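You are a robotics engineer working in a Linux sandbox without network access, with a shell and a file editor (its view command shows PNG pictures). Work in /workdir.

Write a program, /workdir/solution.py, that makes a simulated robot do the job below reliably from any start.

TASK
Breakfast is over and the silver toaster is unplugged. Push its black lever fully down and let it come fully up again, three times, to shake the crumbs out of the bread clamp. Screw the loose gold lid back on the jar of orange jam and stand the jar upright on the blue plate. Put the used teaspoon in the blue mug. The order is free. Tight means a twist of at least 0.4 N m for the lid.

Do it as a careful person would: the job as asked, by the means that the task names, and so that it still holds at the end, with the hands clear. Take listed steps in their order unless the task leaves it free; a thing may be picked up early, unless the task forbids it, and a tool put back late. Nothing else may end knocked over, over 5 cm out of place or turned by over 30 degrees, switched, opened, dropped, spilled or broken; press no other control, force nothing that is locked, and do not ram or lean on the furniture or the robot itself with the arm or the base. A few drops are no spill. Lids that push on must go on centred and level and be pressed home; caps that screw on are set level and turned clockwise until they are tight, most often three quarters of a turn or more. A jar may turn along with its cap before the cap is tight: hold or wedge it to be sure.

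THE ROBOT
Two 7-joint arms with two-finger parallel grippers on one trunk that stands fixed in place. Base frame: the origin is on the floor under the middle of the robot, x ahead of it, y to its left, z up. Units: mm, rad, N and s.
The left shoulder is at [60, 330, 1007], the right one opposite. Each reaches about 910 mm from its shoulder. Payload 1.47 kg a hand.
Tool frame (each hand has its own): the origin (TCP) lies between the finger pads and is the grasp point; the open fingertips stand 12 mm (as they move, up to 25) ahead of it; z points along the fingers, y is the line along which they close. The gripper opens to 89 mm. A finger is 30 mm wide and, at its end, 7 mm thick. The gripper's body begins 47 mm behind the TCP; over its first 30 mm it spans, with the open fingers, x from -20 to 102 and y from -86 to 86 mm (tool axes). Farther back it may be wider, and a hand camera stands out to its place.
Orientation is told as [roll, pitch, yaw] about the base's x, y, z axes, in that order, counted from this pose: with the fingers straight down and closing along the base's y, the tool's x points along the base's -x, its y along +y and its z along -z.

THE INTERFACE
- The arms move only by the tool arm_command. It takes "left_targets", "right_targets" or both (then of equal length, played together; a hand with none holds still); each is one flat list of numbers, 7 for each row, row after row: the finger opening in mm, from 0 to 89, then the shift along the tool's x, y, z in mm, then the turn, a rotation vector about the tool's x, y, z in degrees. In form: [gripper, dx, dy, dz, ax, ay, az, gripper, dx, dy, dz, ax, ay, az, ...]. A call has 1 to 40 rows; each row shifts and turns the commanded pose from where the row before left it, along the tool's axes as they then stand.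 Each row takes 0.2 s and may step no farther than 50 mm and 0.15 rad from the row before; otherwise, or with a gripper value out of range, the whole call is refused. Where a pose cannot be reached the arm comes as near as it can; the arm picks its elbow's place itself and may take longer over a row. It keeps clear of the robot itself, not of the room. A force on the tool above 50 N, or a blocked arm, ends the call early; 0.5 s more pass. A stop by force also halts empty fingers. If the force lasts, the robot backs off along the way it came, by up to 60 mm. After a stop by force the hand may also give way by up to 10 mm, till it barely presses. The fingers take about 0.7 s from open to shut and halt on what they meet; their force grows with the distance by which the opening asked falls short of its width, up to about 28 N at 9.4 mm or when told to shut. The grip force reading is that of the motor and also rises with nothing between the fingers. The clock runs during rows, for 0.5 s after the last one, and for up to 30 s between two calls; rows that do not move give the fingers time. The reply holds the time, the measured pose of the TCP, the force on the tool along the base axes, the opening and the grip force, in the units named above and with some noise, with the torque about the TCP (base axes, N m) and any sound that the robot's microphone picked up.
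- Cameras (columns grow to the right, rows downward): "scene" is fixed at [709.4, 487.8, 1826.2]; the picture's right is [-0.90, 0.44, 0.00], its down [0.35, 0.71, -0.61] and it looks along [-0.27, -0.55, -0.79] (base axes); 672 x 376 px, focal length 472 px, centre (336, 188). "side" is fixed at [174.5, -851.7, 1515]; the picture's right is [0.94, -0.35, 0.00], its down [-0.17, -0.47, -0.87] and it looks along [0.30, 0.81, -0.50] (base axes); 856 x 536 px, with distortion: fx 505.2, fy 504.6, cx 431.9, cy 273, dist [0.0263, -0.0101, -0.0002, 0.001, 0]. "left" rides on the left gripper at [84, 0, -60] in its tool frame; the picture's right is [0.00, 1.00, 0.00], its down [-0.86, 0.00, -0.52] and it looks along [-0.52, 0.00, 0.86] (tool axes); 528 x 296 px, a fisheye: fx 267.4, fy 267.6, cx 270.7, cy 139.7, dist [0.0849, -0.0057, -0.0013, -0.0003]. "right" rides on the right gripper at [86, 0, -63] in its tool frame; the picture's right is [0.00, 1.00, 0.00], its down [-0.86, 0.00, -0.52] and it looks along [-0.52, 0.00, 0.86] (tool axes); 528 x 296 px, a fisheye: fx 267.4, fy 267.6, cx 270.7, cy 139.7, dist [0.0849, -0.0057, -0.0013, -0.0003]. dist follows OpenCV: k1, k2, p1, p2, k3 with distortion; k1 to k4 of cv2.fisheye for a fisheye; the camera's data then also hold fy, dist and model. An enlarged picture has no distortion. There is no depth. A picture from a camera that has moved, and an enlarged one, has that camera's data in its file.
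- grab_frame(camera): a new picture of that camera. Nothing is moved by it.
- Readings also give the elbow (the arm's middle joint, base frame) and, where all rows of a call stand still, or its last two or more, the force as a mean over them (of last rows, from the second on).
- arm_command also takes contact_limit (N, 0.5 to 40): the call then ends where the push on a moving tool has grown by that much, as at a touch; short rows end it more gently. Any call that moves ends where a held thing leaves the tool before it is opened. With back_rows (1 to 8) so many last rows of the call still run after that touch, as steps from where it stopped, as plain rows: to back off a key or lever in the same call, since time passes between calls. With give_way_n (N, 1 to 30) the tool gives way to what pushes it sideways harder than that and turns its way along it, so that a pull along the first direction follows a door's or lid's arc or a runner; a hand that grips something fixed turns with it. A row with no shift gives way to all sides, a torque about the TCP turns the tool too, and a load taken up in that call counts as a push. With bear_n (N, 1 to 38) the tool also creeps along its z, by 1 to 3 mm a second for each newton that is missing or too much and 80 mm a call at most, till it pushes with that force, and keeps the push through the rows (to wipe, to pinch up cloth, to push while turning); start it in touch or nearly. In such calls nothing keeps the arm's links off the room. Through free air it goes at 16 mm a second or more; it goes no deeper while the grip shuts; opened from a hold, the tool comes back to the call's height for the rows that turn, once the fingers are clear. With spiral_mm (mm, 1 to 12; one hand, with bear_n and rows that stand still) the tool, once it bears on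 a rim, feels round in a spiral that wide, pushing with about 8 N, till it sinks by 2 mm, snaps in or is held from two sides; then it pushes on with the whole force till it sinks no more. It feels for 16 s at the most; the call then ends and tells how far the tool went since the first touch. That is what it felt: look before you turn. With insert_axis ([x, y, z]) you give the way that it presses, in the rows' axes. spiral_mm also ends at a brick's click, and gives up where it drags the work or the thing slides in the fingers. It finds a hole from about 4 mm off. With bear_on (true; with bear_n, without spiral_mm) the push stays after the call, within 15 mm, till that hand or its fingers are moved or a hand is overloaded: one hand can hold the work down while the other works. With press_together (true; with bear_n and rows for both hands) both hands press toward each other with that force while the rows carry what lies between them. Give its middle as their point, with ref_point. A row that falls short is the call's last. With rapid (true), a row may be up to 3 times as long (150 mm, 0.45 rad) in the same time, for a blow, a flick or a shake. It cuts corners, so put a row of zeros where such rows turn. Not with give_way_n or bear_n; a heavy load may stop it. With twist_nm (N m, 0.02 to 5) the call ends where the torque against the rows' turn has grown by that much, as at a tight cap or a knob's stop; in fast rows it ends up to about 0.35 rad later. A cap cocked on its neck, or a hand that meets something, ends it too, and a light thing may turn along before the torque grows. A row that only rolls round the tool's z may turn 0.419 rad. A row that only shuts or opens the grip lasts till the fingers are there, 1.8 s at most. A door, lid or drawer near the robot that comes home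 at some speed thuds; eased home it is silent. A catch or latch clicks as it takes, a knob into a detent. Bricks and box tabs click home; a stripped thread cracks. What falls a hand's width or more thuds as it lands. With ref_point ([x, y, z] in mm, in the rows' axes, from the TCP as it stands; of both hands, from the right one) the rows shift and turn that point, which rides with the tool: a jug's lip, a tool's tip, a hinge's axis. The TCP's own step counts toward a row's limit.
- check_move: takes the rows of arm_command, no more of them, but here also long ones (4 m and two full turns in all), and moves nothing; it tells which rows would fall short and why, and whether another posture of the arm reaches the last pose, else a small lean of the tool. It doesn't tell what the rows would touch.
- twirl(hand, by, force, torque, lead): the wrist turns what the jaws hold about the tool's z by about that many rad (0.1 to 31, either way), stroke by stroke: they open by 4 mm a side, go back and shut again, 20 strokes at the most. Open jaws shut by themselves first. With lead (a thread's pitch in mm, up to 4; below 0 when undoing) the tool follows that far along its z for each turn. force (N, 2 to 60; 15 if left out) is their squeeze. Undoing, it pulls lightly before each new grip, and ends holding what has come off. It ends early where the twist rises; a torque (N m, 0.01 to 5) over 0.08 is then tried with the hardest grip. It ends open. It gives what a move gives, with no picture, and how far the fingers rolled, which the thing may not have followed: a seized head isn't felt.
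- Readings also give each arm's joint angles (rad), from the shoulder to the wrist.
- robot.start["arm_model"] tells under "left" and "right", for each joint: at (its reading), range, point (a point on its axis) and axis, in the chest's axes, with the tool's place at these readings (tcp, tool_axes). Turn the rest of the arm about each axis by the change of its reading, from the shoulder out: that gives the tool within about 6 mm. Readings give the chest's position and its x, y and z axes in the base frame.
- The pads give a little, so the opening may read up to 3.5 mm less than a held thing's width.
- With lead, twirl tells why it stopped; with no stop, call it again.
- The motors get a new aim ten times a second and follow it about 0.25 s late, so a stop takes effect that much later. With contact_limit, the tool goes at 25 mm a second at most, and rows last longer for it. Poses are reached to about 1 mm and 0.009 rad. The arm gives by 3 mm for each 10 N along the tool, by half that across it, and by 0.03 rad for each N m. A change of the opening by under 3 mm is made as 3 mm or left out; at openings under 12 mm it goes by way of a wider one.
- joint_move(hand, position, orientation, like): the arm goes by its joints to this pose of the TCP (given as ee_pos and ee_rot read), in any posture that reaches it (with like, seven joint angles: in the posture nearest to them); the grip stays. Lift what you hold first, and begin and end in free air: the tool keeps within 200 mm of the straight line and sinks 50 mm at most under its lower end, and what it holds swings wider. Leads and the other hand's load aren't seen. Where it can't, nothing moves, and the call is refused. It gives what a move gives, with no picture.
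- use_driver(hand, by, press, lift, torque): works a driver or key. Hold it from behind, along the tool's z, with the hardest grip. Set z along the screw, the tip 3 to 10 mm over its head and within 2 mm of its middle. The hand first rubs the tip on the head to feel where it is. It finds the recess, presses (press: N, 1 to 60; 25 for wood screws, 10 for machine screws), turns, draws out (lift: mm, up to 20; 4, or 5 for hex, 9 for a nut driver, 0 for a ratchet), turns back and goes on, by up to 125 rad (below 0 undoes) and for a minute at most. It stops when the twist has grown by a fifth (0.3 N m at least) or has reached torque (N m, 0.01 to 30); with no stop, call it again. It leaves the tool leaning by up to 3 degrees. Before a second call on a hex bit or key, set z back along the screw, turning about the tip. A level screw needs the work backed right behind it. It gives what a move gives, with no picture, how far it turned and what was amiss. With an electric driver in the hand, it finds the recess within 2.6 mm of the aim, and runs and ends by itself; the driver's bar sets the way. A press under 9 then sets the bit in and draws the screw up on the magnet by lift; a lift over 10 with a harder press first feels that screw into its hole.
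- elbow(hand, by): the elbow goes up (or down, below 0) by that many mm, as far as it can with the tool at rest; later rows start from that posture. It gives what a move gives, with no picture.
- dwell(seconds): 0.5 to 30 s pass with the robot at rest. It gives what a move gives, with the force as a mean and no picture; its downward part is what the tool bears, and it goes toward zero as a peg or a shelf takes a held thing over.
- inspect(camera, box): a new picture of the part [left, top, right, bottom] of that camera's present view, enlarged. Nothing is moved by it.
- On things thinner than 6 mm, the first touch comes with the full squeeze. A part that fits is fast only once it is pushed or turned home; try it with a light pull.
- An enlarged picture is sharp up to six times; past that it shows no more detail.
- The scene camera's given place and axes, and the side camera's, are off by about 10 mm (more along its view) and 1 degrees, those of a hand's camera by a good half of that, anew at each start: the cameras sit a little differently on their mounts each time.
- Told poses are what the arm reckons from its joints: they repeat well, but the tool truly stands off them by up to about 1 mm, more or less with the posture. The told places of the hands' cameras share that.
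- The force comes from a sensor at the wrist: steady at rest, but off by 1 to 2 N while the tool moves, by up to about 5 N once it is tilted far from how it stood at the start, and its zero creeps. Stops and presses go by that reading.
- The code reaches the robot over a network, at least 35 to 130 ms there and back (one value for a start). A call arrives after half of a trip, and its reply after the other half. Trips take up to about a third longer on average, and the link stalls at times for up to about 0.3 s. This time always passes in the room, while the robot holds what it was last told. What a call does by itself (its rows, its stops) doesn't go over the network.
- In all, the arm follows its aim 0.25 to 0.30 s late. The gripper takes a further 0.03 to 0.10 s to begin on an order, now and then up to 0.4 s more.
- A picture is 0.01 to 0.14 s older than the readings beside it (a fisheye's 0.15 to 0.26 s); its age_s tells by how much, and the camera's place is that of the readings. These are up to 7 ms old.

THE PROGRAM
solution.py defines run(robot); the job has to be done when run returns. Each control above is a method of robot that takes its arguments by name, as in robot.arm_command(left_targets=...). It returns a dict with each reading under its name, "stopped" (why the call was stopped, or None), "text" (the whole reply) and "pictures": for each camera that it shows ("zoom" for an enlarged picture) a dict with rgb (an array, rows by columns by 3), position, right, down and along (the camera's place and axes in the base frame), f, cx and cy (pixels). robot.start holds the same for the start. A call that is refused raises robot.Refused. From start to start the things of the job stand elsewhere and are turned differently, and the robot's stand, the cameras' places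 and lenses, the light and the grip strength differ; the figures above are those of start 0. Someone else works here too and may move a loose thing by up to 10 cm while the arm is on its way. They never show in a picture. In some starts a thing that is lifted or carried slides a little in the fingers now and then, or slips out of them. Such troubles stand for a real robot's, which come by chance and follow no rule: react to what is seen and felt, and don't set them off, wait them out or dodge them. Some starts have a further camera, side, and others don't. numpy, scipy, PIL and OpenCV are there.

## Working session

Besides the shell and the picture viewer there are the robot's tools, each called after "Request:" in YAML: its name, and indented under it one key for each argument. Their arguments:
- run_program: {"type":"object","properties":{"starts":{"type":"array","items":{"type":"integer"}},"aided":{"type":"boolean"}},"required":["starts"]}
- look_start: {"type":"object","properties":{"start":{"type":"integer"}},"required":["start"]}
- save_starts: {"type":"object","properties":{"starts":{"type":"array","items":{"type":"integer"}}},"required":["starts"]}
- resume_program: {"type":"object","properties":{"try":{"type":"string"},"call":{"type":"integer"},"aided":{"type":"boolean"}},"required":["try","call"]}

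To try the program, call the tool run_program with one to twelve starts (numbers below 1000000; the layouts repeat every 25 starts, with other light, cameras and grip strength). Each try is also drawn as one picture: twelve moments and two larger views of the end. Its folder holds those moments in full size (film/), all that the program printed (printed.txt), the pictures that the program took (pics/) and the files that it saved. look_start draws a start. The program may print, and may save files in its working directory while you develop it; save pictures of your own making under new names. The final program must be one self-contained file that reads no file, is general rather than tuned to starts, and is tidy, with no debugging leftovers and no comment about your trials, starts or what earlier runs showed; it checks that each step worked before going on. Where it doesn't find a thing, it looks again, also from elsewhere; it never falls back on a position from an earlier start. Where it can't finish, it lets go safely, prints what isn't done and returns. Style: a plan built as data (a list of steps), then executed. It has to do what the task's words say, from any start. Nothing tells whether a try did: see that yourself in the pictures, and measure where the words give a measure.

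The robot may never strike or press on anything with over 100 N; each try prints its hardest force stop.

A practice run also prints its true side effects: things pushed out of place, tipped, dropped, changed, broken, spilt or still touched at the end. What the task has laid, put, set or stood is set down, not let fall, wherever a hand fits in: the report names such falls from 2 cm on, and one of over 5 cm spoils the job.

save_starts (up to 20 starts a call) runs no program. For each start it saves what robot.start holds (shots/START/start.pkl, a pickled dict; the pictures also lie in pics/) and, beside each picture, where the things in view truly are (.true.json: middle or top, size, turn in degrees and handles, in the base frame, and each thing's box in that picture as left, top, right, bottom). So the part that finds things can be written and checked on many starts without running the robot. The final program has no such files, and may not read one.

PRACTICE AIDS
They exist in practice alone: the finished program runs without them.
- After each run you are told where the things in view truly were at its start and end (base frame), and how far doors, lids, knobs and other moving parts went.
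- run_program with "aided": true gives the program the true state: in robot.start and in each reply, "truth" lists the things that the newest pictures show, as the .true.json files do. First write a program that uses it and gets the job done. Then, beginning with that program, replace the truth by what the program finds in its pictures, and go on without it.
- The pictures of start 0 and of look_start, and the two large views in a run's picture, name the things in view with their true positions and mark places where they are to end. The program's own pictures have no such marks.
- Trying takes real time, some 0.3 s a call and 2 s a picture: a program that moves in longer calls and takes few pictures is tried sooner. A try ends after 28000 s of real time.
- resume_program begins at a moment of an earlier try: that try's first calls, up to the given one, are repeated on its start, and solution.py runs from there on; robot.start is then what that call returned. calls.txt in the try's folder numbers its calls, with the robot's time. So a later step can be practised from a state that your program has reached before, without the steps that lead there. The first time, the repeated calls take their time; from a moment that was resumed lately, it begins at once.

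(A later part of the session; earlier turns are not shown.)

```bash
cd /workdir && ls && wc -l src/*.py && cat src/a_base.py src/b_arm.py
```

```text
dev
pics
runs
shots
solution.py
src
start0
  102 src/a_base.py
  199 src/b_arm.py
  116 src/c_view.py
  116 src/d_round.py
   90 src/e_outline.py
  302 src/f_plan.py
  314 src/g_job.py
   43 src/h_main.py
 1282 total
import collections
import contextlib
import functools
import itertools
from collections.abc import Callable
from dataclasses import dataclass, field, replace

import cv2
import numpy as np
from scipy import ndimage, optimize
from scipy.spatial import cKDTree
from scipy.spatial.transform import Rotation

UP = np.array([0.0, 0.0, 1.0])
TOOL_AT_ZERO = np.diag([-1.0, 1.0, -1.0])
OPEN, SHUT = 89.0, 0.0


class Failed(Exception):
    """A step did not work this time."""


# ---------------------------------------------------------------- geometry

def heading(degrees):
    return np.array([np.cos(np.radians(degrees)), np.sin(np.radians(degrees)), 0.0])


def bearing(vector):
    return np.degrees(np.arctan2(vector[1], vector[0]))


def wrap(degrees):
    return (degrees + 180) % 360 - 180


def at(xy, z):
    return np.array([xy[0], xy[1], z], float)


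def gap(a, b):
    """Distance between two points, seen from above."""
    return np.hypot(a[0] - b[0], a[1] - b[1])


def turn(vector):
    return Rotation.from_rotvec(vector).as_matrix()


def turn_between(a, b):
    """Rotation vector, in a's axes, that takes the orientation a to b."""
    return Rotation.from_matrix(a.T @ b).as_rotvec()


def pointing(azimuth, down=90.0, roll=0.0):
    """Tool axes with the fingers toward an azimuth, `down` degrees under the horizon.

    Unrolled, the camera is on top; with the fingers straight down it is toward the azimuth.
    """
    z = heading(azimuth) * np.cos(np.radians(down)) - UP * np.sin(np.radians(down))
    y = heading(azimuth - 90)
    return np.c_[np.cross(y, z), y, z] @ turn(UP * np.radians(roll))


def fingertip(opening):
    """How far the fingertips stand ahead of the TCP; the fingers swing on 55 mm links."""
    return np.sqrt(55.0 ** 2 - (opening / 2 - 9.0) ** 2) - 30.0


def between(start, end, shares):
    """Poses at these shares of the straight way between two poses."""
    spin = turn_between(start[1], end[1])
    return [(start[0] + s * (end[0] - start[0]), start[1] @ turn(s * spin)) for s in shares]


def even_shares(start, end, step, angle):
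    """Shares that cut the way between two poses into even pieces of at most so many mm and rad."""
    spin = np.linalg.norm(turn_between(start[1], end[1]))
    count = int(np.ceil(max(np.linalg.norm(end[0] - start[0]) / step, spin / angle, 1e-3)))
    return np.arange(1, count + 1) / count


def way_through(poses, step, angle):
    """Closely spaced poses on the straight ways through the given ones, without the first."""
    return [pose for start, end in itertools.pairwise(poses)
            for pose in between(start, end, even_shares(start, end, step, angle))]


def shifted(pose, shift):
    return pose[0] + shift, pose[1]


def level_with(pose, other):
    """The pose at the other one's height."""
    return at(pose[0], other[0][2]), pose[1]


def backed(pose, distance):
    """The pose drawn back along the fingers."""
    return pose[0] - distance * pose[1][:, 2], pose[1]


# ---------------------------------------------------------------- the arms

class Chain:
    """Kinematics of one arm, from the model that the robot gives."""

    def __init__(self, start, name):
        model = start["arm_model"][name]
        chest, origin = np.array(start["chest axes"]).T, np.array(start["chest position"])
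        self.zero = np.array(model["at"])
        self.low, self.high = np.array(model["range"]).T
        self.points = np.array(model["point"]) @ chest.T + origin
        self.axes = np.array(model["axis"]) @ chest.T
        self.axes /= np.linalg.norm(self.axes, axis=1)[:, None]
        self.tcp = chest @ model["tcp"] + origin
        self.tool = Rotation.from_matrix(chest @ np.array(model["tool_axes"]).T).as_matrix()
        self.shoulder = self.points[0]
        self.side = np.sign(self.shoulder[1])

    def forward(self, joints):
        """TCP, tool axes, and each joint's point and axis."""
        rot, shift = np.eye(3), np.zeros(3)
        points, axes = np.empty((7, 3)), np.empty((7, 3))
        for i, step in enumerate(turn(self.axes * (joints - self.zero)[:, None])):
            points[i], axes[i] = rot @ self.points[i] + shift, rot @ self.axes[i]
            rot = rot @ step
            shift = points[i] - rot @ self.points[i]
        return rot @ self.tcp + shift, rot @ self.tool, points, axes

    def solve(self, pose, joints, rounds=40):
        """Joint angles for a pose, reached from the given ones; None if there are none."""
        for _ in range(rounds):
            pos, rot, points, axes = self.forward(joints)
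            error = np.r_[(pose[0] - pos) / 500, rot @ turn_between(rot, pose[1])]
            if np.abs(error).max() < 2e-3:
                return joints
            jac = np.r_[np.cross(axes, pos - points).T / 500, axes.T]
            step = jac.T @ np.linalg.solve(jac @ jac.T + 3e-4 * np.eye(6), error)
            step *= min(1.0, 0.5 / np.abs(step).max())
            joints = np.clip(joints + step, self.low + 0.08, self.high - 0.08)
        return None

    def postures(self, pose):
        """Elbow-up postures for a pose, with the wrist swung to either side or not at all."""
        base, found = -self.side * np.radians(bearing(pose[0] - self.shoulder)), []
        for swing, roll in itertools.product((0.0, 1.6, -1.6), (0.0, 2.2, -2.2)):
            joints = self.solve(pose, np.array([base, 0.2, 0.0, 1.6, swing, 1.2, roll]))
            if joints is None or max(abs(joints[0] - base), abs(joints[2])) > 1.2 or not 0.25 < joints[5] < 2.7:
                continue
            if all(np.abs(joints - other).max() > 0.4 for other in found):
                found.append(joints)
                yield joints

    def trace(self, joints, poses):
        """The postures met on straight ways through these poses; None if the arm can't follow."""
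        passed = [joints]
        for pose in way_through(poses, 35, 0.2):
            joints = self.solve(pose, passed[-1], 8)
            if joints is None or np.abs(joints - passed[-1]).max() > 0.6 or joints[5] < 0.2:
                return None
            passed.append(joints)
        return passed

    def stretch(self, pose):
        """How far the hand's root is from the shoulder; the arm is straight at about 725."""
        return np.linalg.norm(backed(pose, 269)[0] - self.shoulder)

    def drawn_in(self, pose, z):
        """The pose at another height, as much nearer to the shoulder as an easy reach asks."""
        pose, inward = (at(pose[0], z), pose[1]), heading(bearing(self.shoulder - pose[0]))
        while self.stretch(pose) > 680 and gap(pose[0], self.shoulder) > 250:
            pose = shifted(pose, 10 * inward)
        return pose

    def link_balls(self, joints):
        """Balls (x, y, z, radius) that cover the wrist, the forearm and the elbow."""
        pos, rot, points, axes = self.forward(joints)
        wrist, outward = points[5], axes[5] * self.side
        back = axes[4] * np.sign(axes[4] @ (points[3] - wrist))
        centres = [pos - 250 * rot[:, 2], wrist - 25 * outward, wrist + 62 * outward,
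                   wrist + 68 * outward + 70 * back, wrist + 30 * outward + 150 * back,
                   wrist + 220 * back, points[3]]
        return np.c_[centres, [45, 48, 48, 40, 45, 48, 60]]


@dataclass
class Load:
    name: str
    width: float
    picked: int


class Arm:
    """One arm with its gripper: readings, and moves to poses in the base frame.

    `trail` lists the poses that lead back to free air. While the hand carries something,
    `load` is that thing's name, its width and the place in the trail where it was picked up.
    """

    def __init__(self, robot, readings, name):
        self.robot, self.readings, self.name = robot, readings, name
        self.chain = Chain(robot.start, name)
        self.aim = self.pose
        self.opening = min(OPEN, self.width)
        self.trail, self.load = [], None

    def read(self, key):
        return np.array(self.readings[f"{self.name}_{key}"], float)

    @property
    def pose(self):
        return self.read("ee_pos"), Rotation.from_euler("xyz", self.read("ee_rot")).as_matrix() @ TOOL_AT_ZERO

    @property
    def pos(self):
        return self.read("ee_pos")

    @property
    def joints(self):
        return self.read("joint angles")

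    @property
    def width(self):
        return float(self.read("width"))

    @property
    def has_load(self):
        return self.load is not None and self.width > max(1.0, self.load.width - 5)

    def take_up(self, name):
        self.load = Load(name, self.width, len(self.trail))

    def play(self, poses, **options):
        """Send one row for each pose. Returns why the arm was stopped, or None."""
        for first in range(0, len(poses), 40):
            rows = []
            for pos, rot in poses[first:first + 40]:
                rows += [self.opening, *(self.aim[1].T @ (pos - self.aim[0])),
                         *np.degrees(turn_between(self.aim[1], rot))]
                self.aim = pos, rot
            reply = self.robot.arm_command(**{f"{self.name}_targets": [float(x) for x in rows]}, **options)
            self.readings.update(reply)
            if reply["stopped"] or "bear_n" in options:
                self.aim = self.pose
            if reply["stopped"]:
                return reply["stopped"]
        return None

    def move(self, *poses, step=45.0):
        """Go straight through free air from pose to pose, with soft starts and ends."""
        for pose in poses:
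            self.trail.append(self.aim)
            for tolerance in (3, 8):
                shares = even_shares(self.aim, pose, step / 1.6, 0.09)
                if stopped := self.play(between(self.aim, pose, (1 - np.cos(np.pi * shares)) / 2)):
                    raise Failed(f"the {self.name} arm was stopped: {stopped}")
                if np.linalg.norm(self.pos - pose[0]) < tolerance:
                    break
                self.aim = self.pose
            else:
                raise Failed(f"the {self.name} arm fell short")

    def feel(self, pose, force, step=4.0):
        """Go slowly toward a pose. True if something was touched on the way."""
        self.trail.append(self.aim)
        stopped = self.play(way_through([self.aim, pose], step, 0.1), contact_limit=force)
        if self.load and not self.has_load:
            raise Failed(f"the {self.load.name} slipped out of the fingers")
        return bool(stopped)

    def ease(self, unloaded):
        """Give way till the force on the tool is about the unloaded one."""
        for _ in range(4):
            push = self.read("force") - unloaded
            if np.linalg.norm(push) > 2:
                self.play([shifted(self.aim, 0.5 * push)])
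        self.aim = self.pose

    def rest(self, rows=2, **options):
        return self.play([self.aim] * rows, **options)

    def grip(self, opening):
        self.opening = float(opening)
        self.rest(1)
        return self.width

    def swing(self, pose, joints):
        """Go by the joints to a pose, in the given posture."""
        angles = Rotation.from_matrix(pose[1] @ TOOL_AT_ZERO).as_euler("xyz")
        try:
            reply = self.robot.joint_move(hand=self.name, position=[float(x) for x in pose[0]],
                                          orientation=angles.tolist(), like=joints.tolist())
        except self.robot.Refused as refusal:
            raise Failed(f"the {self.name} arm can't get there: {refusal}")
        self.readings.update(reply)
        self.aim, self.trail = self.pose if reply["stopped"] else pose, []
        if reply["stopped"]:
            raise Failed(f"the {self.name} arm was stopped: {reply['stopped']}")
```

```bash
cd /workdir && cat src/g_job.py src/h_main.py
```

```text
# ---------------------------------------------------------------- the job

WIDTHS = {"jar": (66, 76), "lid": (56, 64), "spoon": (1, 12)}
TIGHT_TWIST = 0.55
LEVER_STROKES = 3

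# For the left hand; mirrored for the right one: x, y, height, azimuth, degrees down.
PARKING = (300, 430, 1280, 110, 90)
LOOKOUTS = ((400, 60, 1280, 180, 90), (400, 330, 1280, 205, 90), (520, 260, 1210, 90, 90),
            (600, 300, 1260, 0, 55), (560, 20, 1260, -25, 55))
LOOKOUT_SHIFTS = ((0, 0, 0, 0, 0), (-30, 50, 0, 15, 0), (20, -40, -30, -15, 0), (-40, 100, -20, 0, -10))


class Job:
    """What the robot knows and has done so far, and the steps that it can take."""

    def __init__(self, robot):
        readings = dict(robot.start)
        self.robot = robot
        self.arms = [Arm(robot, readings, name) for name in ("left", "right")]
        self.kitchen = Kitchen()
        self.mounts = {arm.name: np.zeros(6) for arm in self.arms}
        self.felt_level = None
        self.setbacks = 0
        self.lid_tightened = self.spoon_let_go = False
        self.lid_turned = self.lever_strokes = 0

    # ------------------------------------------------------------ looking

    def look(self, arm):
        height, width = self.robot.start["pictures"][arm.name]["rgb"].shape[:2]
        box = [int(0.21 * width), int(0.07 * height), int(0.815 * width), int(0.91 * height)]
        arm.rest(1)
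        view = View(self.robot.inspect(camera=arm.name, box=box)["pictures"]["zoom"], arm)
        view.mount(self.mounts[arm.name])
        return view

    def survey(self):
        """Look over the counter with both hands, from other places after each setback, and find everything."""
        views, shift = [], np.array(LOOKOUT_SHIFTS[self.setbacks % len(LOOKOUT_SHIFTS)])
        self.kitchen.places.clear()
        self.go_to(self.arms[0], PARKING)
        for arm in self.arms[::-1]:
            for lookout in LOOKOUTS:
                with contextlib.suppress(Failed):
                    self.go_to(arm, lookout + shift)
                    views.append(self.look(arm))
            self.go_to(arm, PARKING)
        if self.felt_level is None:
            self.take_in(views)
            self.feel_counter()
        self.take_in(views)

    def take_in(self, views):
        self.mounts, level, bare = calibrate(views, self.felt_level)
        self.kitchen = find_things(views, level, bare)

    def feel_counter(self):
        route = self.plan(feeling_routes(self.kitchen, self.arms), "a bare spot")
        arm, touch = route.arm, route.legs[0].poses[-1]
        self.set_out(route, SHUT)
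        if not arm.feel(shifted(touch, -10 * UP), 3, 2) or abs(arm.pos[2] - touch[0][2]) > 8:
            raise Failed("the counter was not felt where it was seen")
        self.felt_level = arm.pos[2] - fingertip(SHUT) - 0.5
        self.withdraw()

    def find_again(self, arm, name, tolerance=15.0):
        """Look at a thing from where the hand is, and note its place; it must be near where it was."""
        old = self.kitchen[name]
        new = find_near(self.look(arm), self.kitchen, name)
        if new is None or gap(new, old) > tolerance:
            raise Failed(f"the {name} is no longer where it was")
        self.kitchen.places[name] = new
        return new

    def see_in_place(self, arm, name):
        """From so close that only part of a round thing shows: check that it is still in its place."""
        view, foot = self.look(arm), self.kitchen[name]
        if (rim_fit(view, foot) if name == "mug" else round_fit([view], ROUND[name], foot)) < 0.3:
            raise Failed(f"the {name} has left its place")

    # ------------------------------------------------------------ moving

    def go_to(self, arm, place):
        x, y, z, azimuth, down = place
        pose = np.array([x, arm.chain.side * y, z], float), pointing(arm.chain.side * azimuth, down)
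        if np.linalg.norm(arm.pos - pose[0]) < 5:
            return
        postures = list(arm.chain.postures(pose))
        if not postures:
            raise Failed(f"the {arm.name} arm has no posture for that place")
        arm.swing(pose, min(postures, key=lambda joints: np.abs(joints - arm.joints).sum()))

    def plan(self, routes, purpose):
        route = choose(self.kitchen, routes)
        if route is None:
            raise Failed(f"there is no clear way to {purpose}")
        return route

    def set_out(self, route, opening):
        arm = route.arm
        arm.grip(opening)
        try:
            arm.swing(route.entry, route.joints)
        except Failed:
            self.go_to(arm, LOOKOUTS[2])
            arm.swing(route.entry, route.joints)
        arm.move(route.legs[0].poses[0])

    def reach(self, route, name, opening=OPEN):
        """Come up to a thing in stages, and look at each whether it is still there."""
        arm, planned = route.arm, self.kitchen[name]
        self.set_out(route, opening)
        for pose in route.legs[0].poses[1:]:
            if arm.feel(shifted(pose, self.find_again(arm, name) - planned), 4):
                raise Failed(f"the hand touched something on its way to the {name}")

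    def take(self, route, name, seen_by=None):
        self.reach(route, seen_by or name)
        self.see_in_place(route.arm, seen_by or name)
        self.grasp(route.arm, name)

    def grasp(self, arm, name):
        low, high = WIDTHS[name]
        if not low < arm.grip(SHUT) < high:
            raise Failed(f"the fingers missed the {name}")

    def release(self, arm, opening=OPEN):
        """Open the fingers. The way back to free air now leads along them, and up."""
        arm.load = None
        arm.grip(opening)
        clear = backed(arm.aim, 55)
        arm.trail = [arm.chain.drawn_in(clear, max(clear[0][2], self.kitchen.level + SAFE_HEIGHT)), clear]

    def put_back(self, arm):
        """Take the load back along its way, and set it down where it was picked up."""
        picked, *way = arm.trail[arm.load.picked:] or [arm.aim]
        arm.move(*way[::-1], step=25)
        arm.feel(shifted(picked, -3 * UP), 3, 2)

    def withdraw(self):
        """Leave everything standing safely, and park both hands."""
        for arm in sorted(self.arms, key=lambda arm: arm.load is not None):
            if arm.load:
                opening = min(OPEN, arm.load.width + 25)
                with contextlib.suppress(Failed):
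                    if arm.has_load:
                        self.put_back(arm)
                self.release(arm, opening)
            elif arm.opening == SHUT and arm.width > 1:
                arm.grip(min(OPEN, arm.width + 25))
            for pose in arm.trail[::-1]:
                with contextlib.suppress(Failed):
                    arm.move(pose)
            with contextlib.suppress(Failed):
                self.go_to(arm, PARKING)
            arm.grip(OPEN)

    # ------------------------------------------------------------ steps

    def move_jar(self, route):
        """Carry the jar low along a route, and set it down by feel."""
        arm, (risen, over, down) = route.arm, route.legs[1].poses
        self.take(route, "jar", "lid" if self.kitchen.lid_on_jar else "jar")
        arm.take_up("jar")
        arm.move(level_with(arm.aim, risen), over, step=25)
        if not arm.feel(shifted(down, -6 * UP), 3, 2):
            raise Failed("the jar found nothing to stand on")
        self.release(arm)

    def make_room(self):
        route = route_to_work_spot(self.kitchen, self.arms)
        if route is None:
            raise Failed("there is no spot where both hands can work on the jar")
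        self.move_jar(route)

    def serve_jar(self):
        target = self.kitchen["plate"] + PLATE_FLOOR * UP
        self.move_jar(self.plan(jar_routes(self.kitchen, self.arms, target), "the plate"))

    def screw_on_lid(self):
        """One hand holds the jar on the counter; the other sets the lid on it and turns it."""
        routes = screwing_routes(self.kitchen, self.arms)
        if routes is None:
            raise Failed("the hands can't both get at the jar")
        hold, screw = routes
        arm, holder = screw.arm, hold.arm
        if self.kitchen.lid_on_jar:
            self.take(hold, "jar")
            self.take(screw, "lid")
        else:
            self.take(screw, "lid")
            arm.take_up("lid")
            arm.move(*screw.legs[1].poses, step=30)
            self.take(hold, "jar")
            self.lid_turned = 0.0
        try:
            if self.lid_turned < 20:
                jar, closing = self.kitchen["jar"], holder.pose[1][:, 1]
                neck = jar + closing * (closing @ (holder.pos - jar))
                self.seat_lid(arm, level_with((neck, arm.aim[1]), screw.legs[2].poses[1]))
            arm.load = None
            self.tighten_lid(arm)
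        finally:
            if not arm.load:
                self.release(arm, 72)

    def seat_lid(self, arm, seat):
        """Lower the lid on the neck; where it stays on the rim, feel round till it sinks."""
        over = shifted(seat, 20 * UP)
        arm.move(*([level_with(over, arm.aim)] if arm.load else [level_with(arm.aim, over)]), over, step=25)
        unloaded = arm.read("force")
        arm.feel(shifted(seat, -12 * UP), 9, 2)
        for _ in range(3):
            if arm.pos[2] > seat[0][2] + 2.5:
                arm.rest(5, bear_n=10, spiral_mm=7)
                arm.ease(unloaded)
        if abs(arm.pos[2] - seat[0][2]) > 2.5 or arm.width < WIDTHS["lid"][0]:
            raise Failed("the lid did not settle on the jar's neck")

    def tighten_lid(self, arm):
        """Turn the lid clockwise in strokes till it stops, then little by little till the twist is enough."""
        start, before = arm.aim, self.lid_turned

        def turned_by(degrees):
            sunk = (self.lid_turned - before + degrees) * LID_PITCH / 360
            return start[0] - sunk * UP, turn(-np.radians(degrees) * UP) @ start[1]

        snug = False
        while not snug:
            if self.lid_turned - before > 720:
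                raise Failed("the lid turns without getting tight")
            snug = arm.play([turned_by(degrees) for degrees in np.arange(5, STROKE + 1, 5)], twist_nm=0.2)
            self.lid_turned += wrap(bearing(start[1][:, 0]) - bearing(arm.pose[1][:, 0]))
            arm.grip(72)
            arm.move(turned_by(0))
            arm.rest(2)
            unloaded = arm.read("ft_torque")[2]
            self.grasp(arm, "lid")
        if self.lid_turned < 150:
            raise Failed("the lid stops too early")
        for degrees in np.arange(1.5, STROKE / 2, 1.5):
            arm.play([turned_by(degrees)] * 3)
            if arm.read("ft_torque")[2] - unloaded > TIGHT_TWIST:
                self.lid_tightened = True
                return
        raise Failed("the lid's twist stays too low")

    def work_lever(self):
        """Push the lever to its end stop, go up with it, and see that it is back at the top."""
        route = self.plan(lever_routes(self.kitchen, self.arms), "the lever")
        arm, planned = route.arm, self.kitchen["lever"]
        self.set_out(route, SHUT)
        shift = self.find_again(arm, "lever") - planned
        lookout, way_back = arm.aim, list(arm.trail)
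        near, over, _, bottom = (shifted(pose, shift) for pose in route.legs[0].poses[1:] + route.legs[1].poses)
        while self.lever_strokes < LEVER_STROKES:
            arm.move(near)
            unloaded = arm.read("force")[2]
            if arm.feel(over, 4) or arm.feel(bottom, 12):
                raise Failed("the hand met something before the lever was down")
            for depth in range(3, 19, 3):
                arm.play([shifted(bottom, -depth * UP)])
                if arm.read("force")[2] - unloaded > 8:
                    break
            if abs(arm.pos[2] - bottom[0][2]) > 7:
                raise Failed("the lever's end stop was not felt")
            arm.move(over, step=15)
            arm.move(near, lookout)
            arm.trail = list(way_back)
            self.find_again(arm, "lever", 4)
            self.lever_strokes += 1

    def put_spoon_in_mug(self):
        route = self.plan(spoon_routes(self.kitchen, self.arms), "the spoon and the mug")
        arm, planned = route.arm, self.kitchen["mug"]
        self.reach(route, "spoon", 50)
        arm.move(shifted(arm.aim, 3 * UP))
        arm.grip(22)
        if not arm.feel(shifted(arm.aim, -10 * UP), 3, 1.5):
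            raise Failed("the counter was not felt beside the spoon")
        arm.move(shifted(arm.aim, 0.7 * UP))
        self.grasp(arm, "spoon")
        arm.take_up("spoon")
        arm.move(level_with(arm.aim, route.legs[1].poses[0]), *route.legs[1].poses[1:], step=30)
        shift = self.find_again(arm, "mug") - planned
        over, inside = (shifted(pose, shift) for pose in route.legs[2].poses[:2])
        arm.move(over, step=25)
        if not arm.feel(shifted(inside, -8 * UP), 2, 3) or arm.pos[2] > inside[0][2] + 25:
            raise Failed("the spoon did not reach the mug's bottom")
        self.see_in_place(arm, "mug")
        self.release(arm, 22)
        self.spoon_let_go = True

    # ------------------------------------------------------------ what holds now

    def lid_is_tight(self):
        return self.lid_tightened and self.kitchen.lid_on_jar

    def jar_has_room(self):
        with contextlib.suppress(Failed):
            return self.lid_is_tight() or screwing_routes(self.kitchen, self.arms) is not None
        return False

    def jar_is_served(self):
        return self.kitchen.stands_on("jar", "plate", 25)

    def lever_is_worked(self):
        return self.lever_strokes >= LEVER_STROKES

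    def spoon_is_in_mug(self):
        return self.spoon_let_go and "mug" in self.kitchen.places and "spoon" not in self.kitchen.places


# ---------------------------------------------------------------- the plan

@dataclass(frozen=True)
class Step:
    """What is to be done, how, how to tell that it holds, and what must hold before."""
    what: str
    do: Callable
    holds: Callable
    needs: tuple = ()

    def is_due(self, job):
        return not self.holds(job) and all(need(job) for need in self.needs)


PLAN = [
    Step("stand the jar where both hands reach it", Job.make_room, Job.jar_has_room),
    Step("screw the lid on the jar", Job.screw_on_lid, Job.lid_is_tight, (Job.jar_has_room,)),
    Step("stand the jar on the blue plate", Job.serve_jar, Job.jar_is_served, (Job.lid_is_tight,)),
    Step("push the toaster's lever down three times", Job.work_lever, Job.lever_is_worked),
    Step("put the teaspoon in the blue mug", Job.put_spoon_in_mug, Job.spoon_is_in_mug),
]
TRIES = 5


def run(robot):
    """Look, take the first step of the plan that doesn't hold yet, and look again, till none is left."""
    job, tries = Job(robot), collections.Counter()
    while job.setbacks < TRIES * len(PLAN):
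        try:
            job.survey()
            step = next((step for step in PLAN if tries[step] < TRIES and step.is_due(job)), None)
            if step is None:
                break
            tries[step] += 1
            step.do(job)
        except (Failed, robot.Refused) as setback:
            print(f"Setback: {setback}")
            job.setbacks += 1
        job.withdraw()
    undone = [step.what for step in PLAN if not step.holds(job)]
    print("Not done: " + "; ".join(undone) if undone else "The job is done.")
```

```bash
cd /workdir && cat src/f_plan.py
```

```text
# ---------------------------------------------------------------- the counter as it is known

@dataclass
class Kitchen:
    """The counter's height, where it is bare, and where each thing stands (the lever: its top)."""
    level: float = None
    bare: cKDTree = None
    places: dict = field(default_factory=dict)
    handle_bearing: float = 0.0
    bowl_bearing: float = 0.0

    def __getitem__(self, name):
        if name not in self.places:
            raise Failed(f"the {name} was not found")
        return self.places[name]

    def stands_on(self, upper, lower, tolerance):
        places = [self.places.get(name) for name in (upper, lower)]
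        return all(place is not None for place in places) and places[0][2] > places[1][2] and gap(*places) < tolerance

    @property
    def lid_on_jar(self):
        return self.stands_on("lid", "jar", 30)

    def is_bare(self, spot, radius):
        probes = np.concatenate([spot + share * radius * CIRCLE[::4] for share in (0.2, 0.6, 1.0)])
        return self.bare.query(probes[:, :2])[0].max() < 20

    def bare_spots(self, radius):
        grid = itertools.product(range(380, 660, 20), range(-240, 260, 20))
        return [spot for spot in (at(xy, self.level) for xy in grid) if self.is_bare(spot, radius)]

    def blocks(self, name):
        """Upright rounded blocks (x, y, half length, half width, corner radius, top) that cover a thing."""
        x, y, z = foot = self[name]
        if name == "lever":
            return [(x + 150, y, 100, 55, 38, z + 30), (x + 4, y, 8, 38, 8, z + 4)]
        if name == "spoon":
            return [(*(foot + along * heading(self.bowl_bearing))[:2], 0, 0, 15, z + 14) for along in range(-55, 56, 22)]
        blocks = [(x, y, 0, 0, ROUND[name].radius + 1, z + ROUND[name].height)]
        if name == "mug":
            blocks += [(*(foot + reach * heading(self.handle_bearing))[:2], 0, 0, 12, z + 90) for reach in (48, 66)]
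            if "spoon" not in self.places:
                blocks.append((x, y, 0, 0, 55, z + 130))
        return blocks

    def room(self, balls, meets=()):
        """The least distance between balls (x, y, z, radius) and the things, other than those to be met."""
        if (balls[:, 2] - balls[:, 3]).min() < self.level - 4:
            return -np.inf
        room = np.inf
        for block in np.array([block for name in self.places if name not in meets for block in self.blocks(name)]):
            aside = np.linalg.norm(np.maximum(np.abs(balls[:, :2] - block[:2]) - block[2:4], 0), axis=1) - block[4]
            distances = np.hypot(np.maximum(aside, 0), np.maximum(balls[:, 2] - block[5], 0))
            room = min(room, (distances - balls[:, 3]).min())
        return room


def find_things(views, level, bare):
    """The kitchen as these views show it."""
    kitchen = Kitchen(level, cKDTree(bare))

    def note(name, place):
        if place is not None:
            kitchen.places[name] = place

    note("plate", find_round(views, ROUND["plate"], level))
    note("mug", find_round(views, ROUND["mug"], level))
    note("lever", find_lever(views, level))
    spoon, kitchen.bowl_bearing = find_spoon(views, level) or (None, 0.0)
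    note("spoon", spoon)
    if "mug" in kitchen.places:
        kitchen.handle_bearing = find_handle(views, kitchen["mug"])
    for name, heights in (("jar", (0.0,)), ("lid", (0.0, LID_CLOSED))):
        place = find_round(views, ROUND[name], *(level + height for height in heights))
        if place is not None and "plate" in kitchen.places and gap(place, kitchen["plate"]) < 70:
            place = find_round(views, ROUND[name], place[2] + PLATE_FLOOR)
        note(name, place)
    lid = kitchen.places.get("lid")
    if lid is not None and lid[2] >= level + LID_CLOSED and gap(lid, kitchen.places.get("jar", lid)) < 30:
        note("jar", lid - LID_CLOSED * UP)
    return kitchen


def find_near(view, kitchen, name):
    """Where a view from close by shows a thing that was found before; None if it doesn't."""
    old = kitchen[name]
    if name == "lever":
        return find_lever([view], kitchen.level, old, (25, 25))
    if name == "spoon":
        place, bowl_bearing = find_spoon([view], kitchen.level) or (None, 0.0)
        return place if abs(wrap(bowl_bearing - kitchen.bowl_bearing)) < 10 else None
    xy, fit = climb(lambda xy: round_fit([view], CLOSE_UP[name], at(xy, old[2])), old[:2], (6, 3, 1.5, 0.7, 0.3))
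    return at(xy, old[2]) if fit > 0.35 else None


# ---------------------------------------------------------------- choosing ways for the hands

SAFE_HEIGHT = 275.0
JAR_GRIP, LID_GRIP, HOLDER_GRIP = 80.0, 22.5, 58.0
LID_SEAT, LID_CLOSED, PLATE_FLOOR, MUG_FLOOR = 94.5, 92.0, 6.0, 7.0
STROKE, LID_PITCH = 80.0, 4.0


@functools.cache
def hand_balls(opening):
    """Balls that cover the gripper and its camera, in tool axes."""
    half, links = opening / 2, 62 + 24 * opening / OPEN
    boxes = (((-15, 15), (half, half + 9), (-15, fingertip(opening))),
             ((-18, 18), (half, half + 28), (-47, -15)),
             ((-26, 26), (0, links), (-95, -47)),
             ((45, 102), (0, 22), (-95, -47)),
             ((-55, 45), (0, 40), (-105, -82)),
             ((-45, 45), (0, 45), (-200, -105)))
    points = np.array([point for box in boxes for point in itertools.product(
        *(np.linspace(low, high, int((high - low) / 30) + 2) for low, high in box))])
    return np.c_[np.r_[points, points * [1, -1, 1]], np.zeros(2 * len(points))]


def laden(opening, grasp, points, radius=0.0):
    """Balls that cover the hand and the points that it takes hold of at this pose."""
    return np.r_[hand_balls(opening), np.c_[(np.array(points) - grasp[0]) @ grasp[1], np.full(len(points), radius)]]


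@dataclass
class Leg:
    """Part of a route: the poses to pass, what rides on the tool, and the things that it may touch."""
    poses: list
    balls: np.ndarray
    meets: tuple = ()


@dataclass
class Route:
    """Legs for one arm. It swings to `entry`, in the posture `joints`, and goes straight from there on."""
    arm: Arm
    cost: float
    legs: list
    entry: tuple = None
    joints: np.ndarray = None


def hand_room(kitchen, route):
    room, last = np.inf, route.entry
    for leg in route.legs:
        centres = np.concatenate([pos + leg.balls[:, :3] @ rot.T for pos, rot in way_through([last, *leg.poses], 35, 0.35)])
        radii = np.resize(leg.balls[:, 3], len(centres))
        room, last = min(room, kitchen.room(np.c_[centres, radii], leg.meets)), leg.poses[-1]
    return room


def choose(kitchen, routes):
    """The cheapest route that keeps clear of things and that its arm can follow; None if there is none."""
    rated = []
    for route in routes:
        chain, poses = route.arm.chain, [pose for leg in route.legs for pose in leg.poses]
        stretch = max(chain.stretch(pose) for pose in poses)
        if stretch > 718:
            continue
        route.entry = chain.drawn_in(poses[0], max(poses[0][0][2], kitchen.level + SAFE_HEIGHT))
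        room = hand_room(kitchen, route)
        if room > 6:
            rated.append((route.cost + 2 * max(0, 30 - room) + max(0, stretch - 685), route, poses))
    for _, route, poses in sorted(rated, key=lambda rating: rating[0])[:60]:
        chain = route.arm.chain
        for route.joints in chain.postures(route.entry):
            passed = chain.trace(route.joints, [route.entry, *poses])
            if passed and kitchen.room(np.concatenate([chain.link_balls(joints) for joints in passed])) > 5:
                return route
    return None


def way_to(arm, grasp):
    """The stages on the way to a grasp; the thing is looked at from each."""
    hover = backed(grasp, 110)
    return [arm.chain.drawn_in(hover, hover[0][2]), backed(grasp, 55), grasp]


def outward(arm, point):
    return bearing(point - arm.chain.shoulder)


def feeling_routes(kitchen, arms):
    """Shut fingertips straight down to a bare spot."""
    spots = sorted(kitchen.bare_spots(45), key=lambda spot: gap(spot, (500, 0)))
    for arm, spot in itertools.product(arms, spots[:40]):
        touch = spot + UP * fingertip(SHUT), pointing(outward(arm, spot))
        yield Route(arm, gap(spot, (500, 0)) / 10, [Leg([backed(touch, 30), touch], hand_balls(SHUT))])


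def jar_routes(kitchen, arms, target):
    """Legs: to the jar's shoulder, with it low across to the target, and away."""
    jar, meets = kitchen["jar"], ("jar", "lid", "plate") if target[2] > kitchen.level else ("jar",)
    body = np.concatenate([jar + 36 * CIRCLE[::4] + z * UP for z in (0, 50, 100)])
    for arm, down, swing, lift in itertools.product(arms, (90, 70, 55, 40), range(-120, 121, 30), (40, 125)):
        if down < 90 and abs(swing) > 60:
            continue
        grasp, release = ((foot + JAR_GRIP * UP, pointing(outward(arm, foot) + swing, down)) for foot in (jar, target))
        height = kitchen.level + JAR_GRIP + lift
        across = [(at(pos, height), rot) for pos, rot in (grasp, release)]
        yield Route(arm, (90 - down) / 3 + abs(swing) / 10 + lift, [
            Leg(way_to(arm, grasp), hand_balls(OPEN), meets),
            Leg([*across, release], laden(72, grasp, body), meets),
            Leg([backed(release, 55)], hand_balls(OPEN), meets)])


def holder_routes(kitchen, arm):
    """The hand comes in nearly level and takes the jar by its belly."""
    jar = kitchen["jar"]
    for swing in range(-5, 66, 10):
        azimuth = outward(arm, jar) - arm.chain.side * swing
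        grasp = jar + HOLDER_GRIP * UP - 6 * heading(azimuth), pointing(azimuth, 5)
        way_in = [shifted(backed(grasp, back), up * UP) for back, up in ((100, 45), (25, 25), (0, 0))]
        yield Route(arm, abs(swing - 28), [Leg(way_in, hand_balls(OPEN), ("jar", "lid"))])


def lid_routes(kitchen, arm, holding):
    """Legs: to the lid, with it to beside the jar's mouth, and through a stroke on the jar.

    The strokes keep fingers and camera away from the other hand, which points along the bearing `holding`.
    """
    lid, jar, first = kitchen["lid"], kitchen["jar"], holding + STROKE / 2 + 5
    seat = jar + (LID_SEAT + LID_GRIP) * UP
    beside = seat + 32 * UP + 60 * heading(first), pointing(first)
    strokes = [(seat + 20 * UP, pointing(first)), (seat, pointing(first)), (seat, pointing(first - STROKE))]
    swings, meets = ((0,), ("lid", "jar")) if kitchen.lid_on_jar else (range(-175, 176, 25), ("lid",))
    for swing in swings:
        grasp = lid + LID_GRIP * UP, pointing(first + swing)
        risen = arm.chain.drawn_in(grasp, beside[0][2])
        yield Route(arm, abs(swing) / 10, [
            Leg(way_to(arm, grasp), hand_balls(OPEN), meets),
            Leg([risen, beside], laden(61, grasp, lid + 31 * CIRCLE[::4]), meets),
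            Leg(strokes, hand_balls(72), ("lid", "jar"))])


def screwing_routes(kitchen, arms):
    """Routes for one hand to hold the jar where it stands and for the other to screw; None if there are none."""
    for holder, screwer in (arms, arms[::-1]):
        if gap(kitchen["jar"], screwer.chain.shoulder) > 620:
            continue
        for candidate in sorted(holder_routes(kitchen, holder), key=lambda route: route.cost):
            if hold := choose(kitchen, [candidate]):
                holding = bearing(hold.legs[0].poses[-1][1][:, 2])
                if screw := choose(kitchen, lid_routes(kitchen, screwer, holding)):
                    return hold, screw
    return None


def route_to_work_spot(kitchen, arms):
    """A route that takes the jar to a near spot where both hands can work on it."""
    def badness(spot):
        reach = sorted(gap(spot, arm.chain.shoulder) for arm in arms)
        return gap(spot, kitchen["jar"]) + 3 * max(0, reach[1] - 580)

    for spot in sorted(kitchen.bare_spots(50), key=badness):
        if kitchen.room(np.array([[*spot + 5 * UP, 0]]), ("jar",)) < 95:
            continue
        if screwing_routes(replace(kitchen, places={**kitchen.places, "jar": spot}), arms):
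            if route := choose(kitchen, jar_routes(kitchen, arms, spot)):
                return route
    return None


def lever_routes(kitchen, arms):
    """Legs: from where the camera sees the lever to just over it, and down its whole travel."""
    knob = kitchen["lever"]
    for arm, roll, azimuth, down in itertools.product(arms, (90, -90), (0, 15, -15), (45, 55, 38)):
        rot = pointing(azimuth, down, roll)
        touch = knob + (1 + 7 * np.sin(np.radians(down)) - 5) * heading(0) + 7 * np.cos(np.radians(down)) * UP
        touch = backed((touch, rot), fingertip(SHUT))
        over = shifted(touch, 18 * UP)
        yield Route(arm, abs(azimuth) + abs(down - 45) + gap(knob, arm.chain.shoulder) / 20, [
            Leg([backed(over, 150), backed(over, 40)], hand_balls(SHUT)),
            Leg([over, touch, shifted(touch, -LEVER_TRAVEL * UP)], hand_balls(SHUT), ("lever",))])


def spoon_routes(kitchen, arms):
    """Legs: to the spoon's handle; up, round and bowl down to beside the mug; in and away."""
    spoon, mug, along = kitchen["spoon"], kitchen["mug"], heading(kitchen.bowl_bearing)
    body = [spoon + distance * along + 8 * UP for distance in (-65, 35, 60)]
    behind_fingers = hand_balls(22)[hand_balls(22)[:, 2] < -40]
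    for arm, tilt, skew, roll, swing in itertools.product(arms, (15, 8, 0), (0, 10, -10), (0, 180), (45, -45, 65, -65)):
        handle = outward(arm, spoon) + wrap(kitchen.bowl_bearing + 180 + skew - outward(arm, spoon))
        lowest = spoon - 20 * along + (2 + 15 * np.sin(np.radians(tilt))) * UP
        grasp = backed((lowest, pointing(handle, 90 + tilt, roll)), fingertip(22))
        bowl_end = grasp[1].T @ (spoon + 70 * along + 8 * UP - grasp[0])

        azimuth = outward(arm, mug) + swing
        hanging = pointing(azimuth, 27 + tilt, roll)
        over, inside = ((mug + ahead * heading(azimuth) + z * UP - hanging @ bowl_end, hanging)
                        for ahead, z in ((4, ROUND["mug"].height + 22), (-18, MUG_FLOOR)))
        beside = shifted(over, -125 * heading(azimuth))

        height = kitchen.level + 170
        middle = arm.chain.drawn_in(((spoon + mug) / 2, pointing(0)), height + 60)[0]
        round_about = [(at(middle, height), pointing(angle, 90 + tilt, roll)) for angle in np.linspace(handle, azimuth, 4)]
        yield Route(arm, 2 * (15 - tilt) + 2 * abs(skew) + roll / 3 + abs(swing) / 5 + abs(handle - azimuth) / 30, [
            Leg(way_to(arm, grasp), hand_balls(50), ("spoon",)),
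            Leg([shifted(grasp, 20 * UP), arm.chain.drawn_in(grasp, height), *round_about, beside],
                laden(8, grasp, body, 8), ("spoon",)),
            Leg([over, inside, backed(inside, 70)], behind_fingers, ("spoon",))])
```

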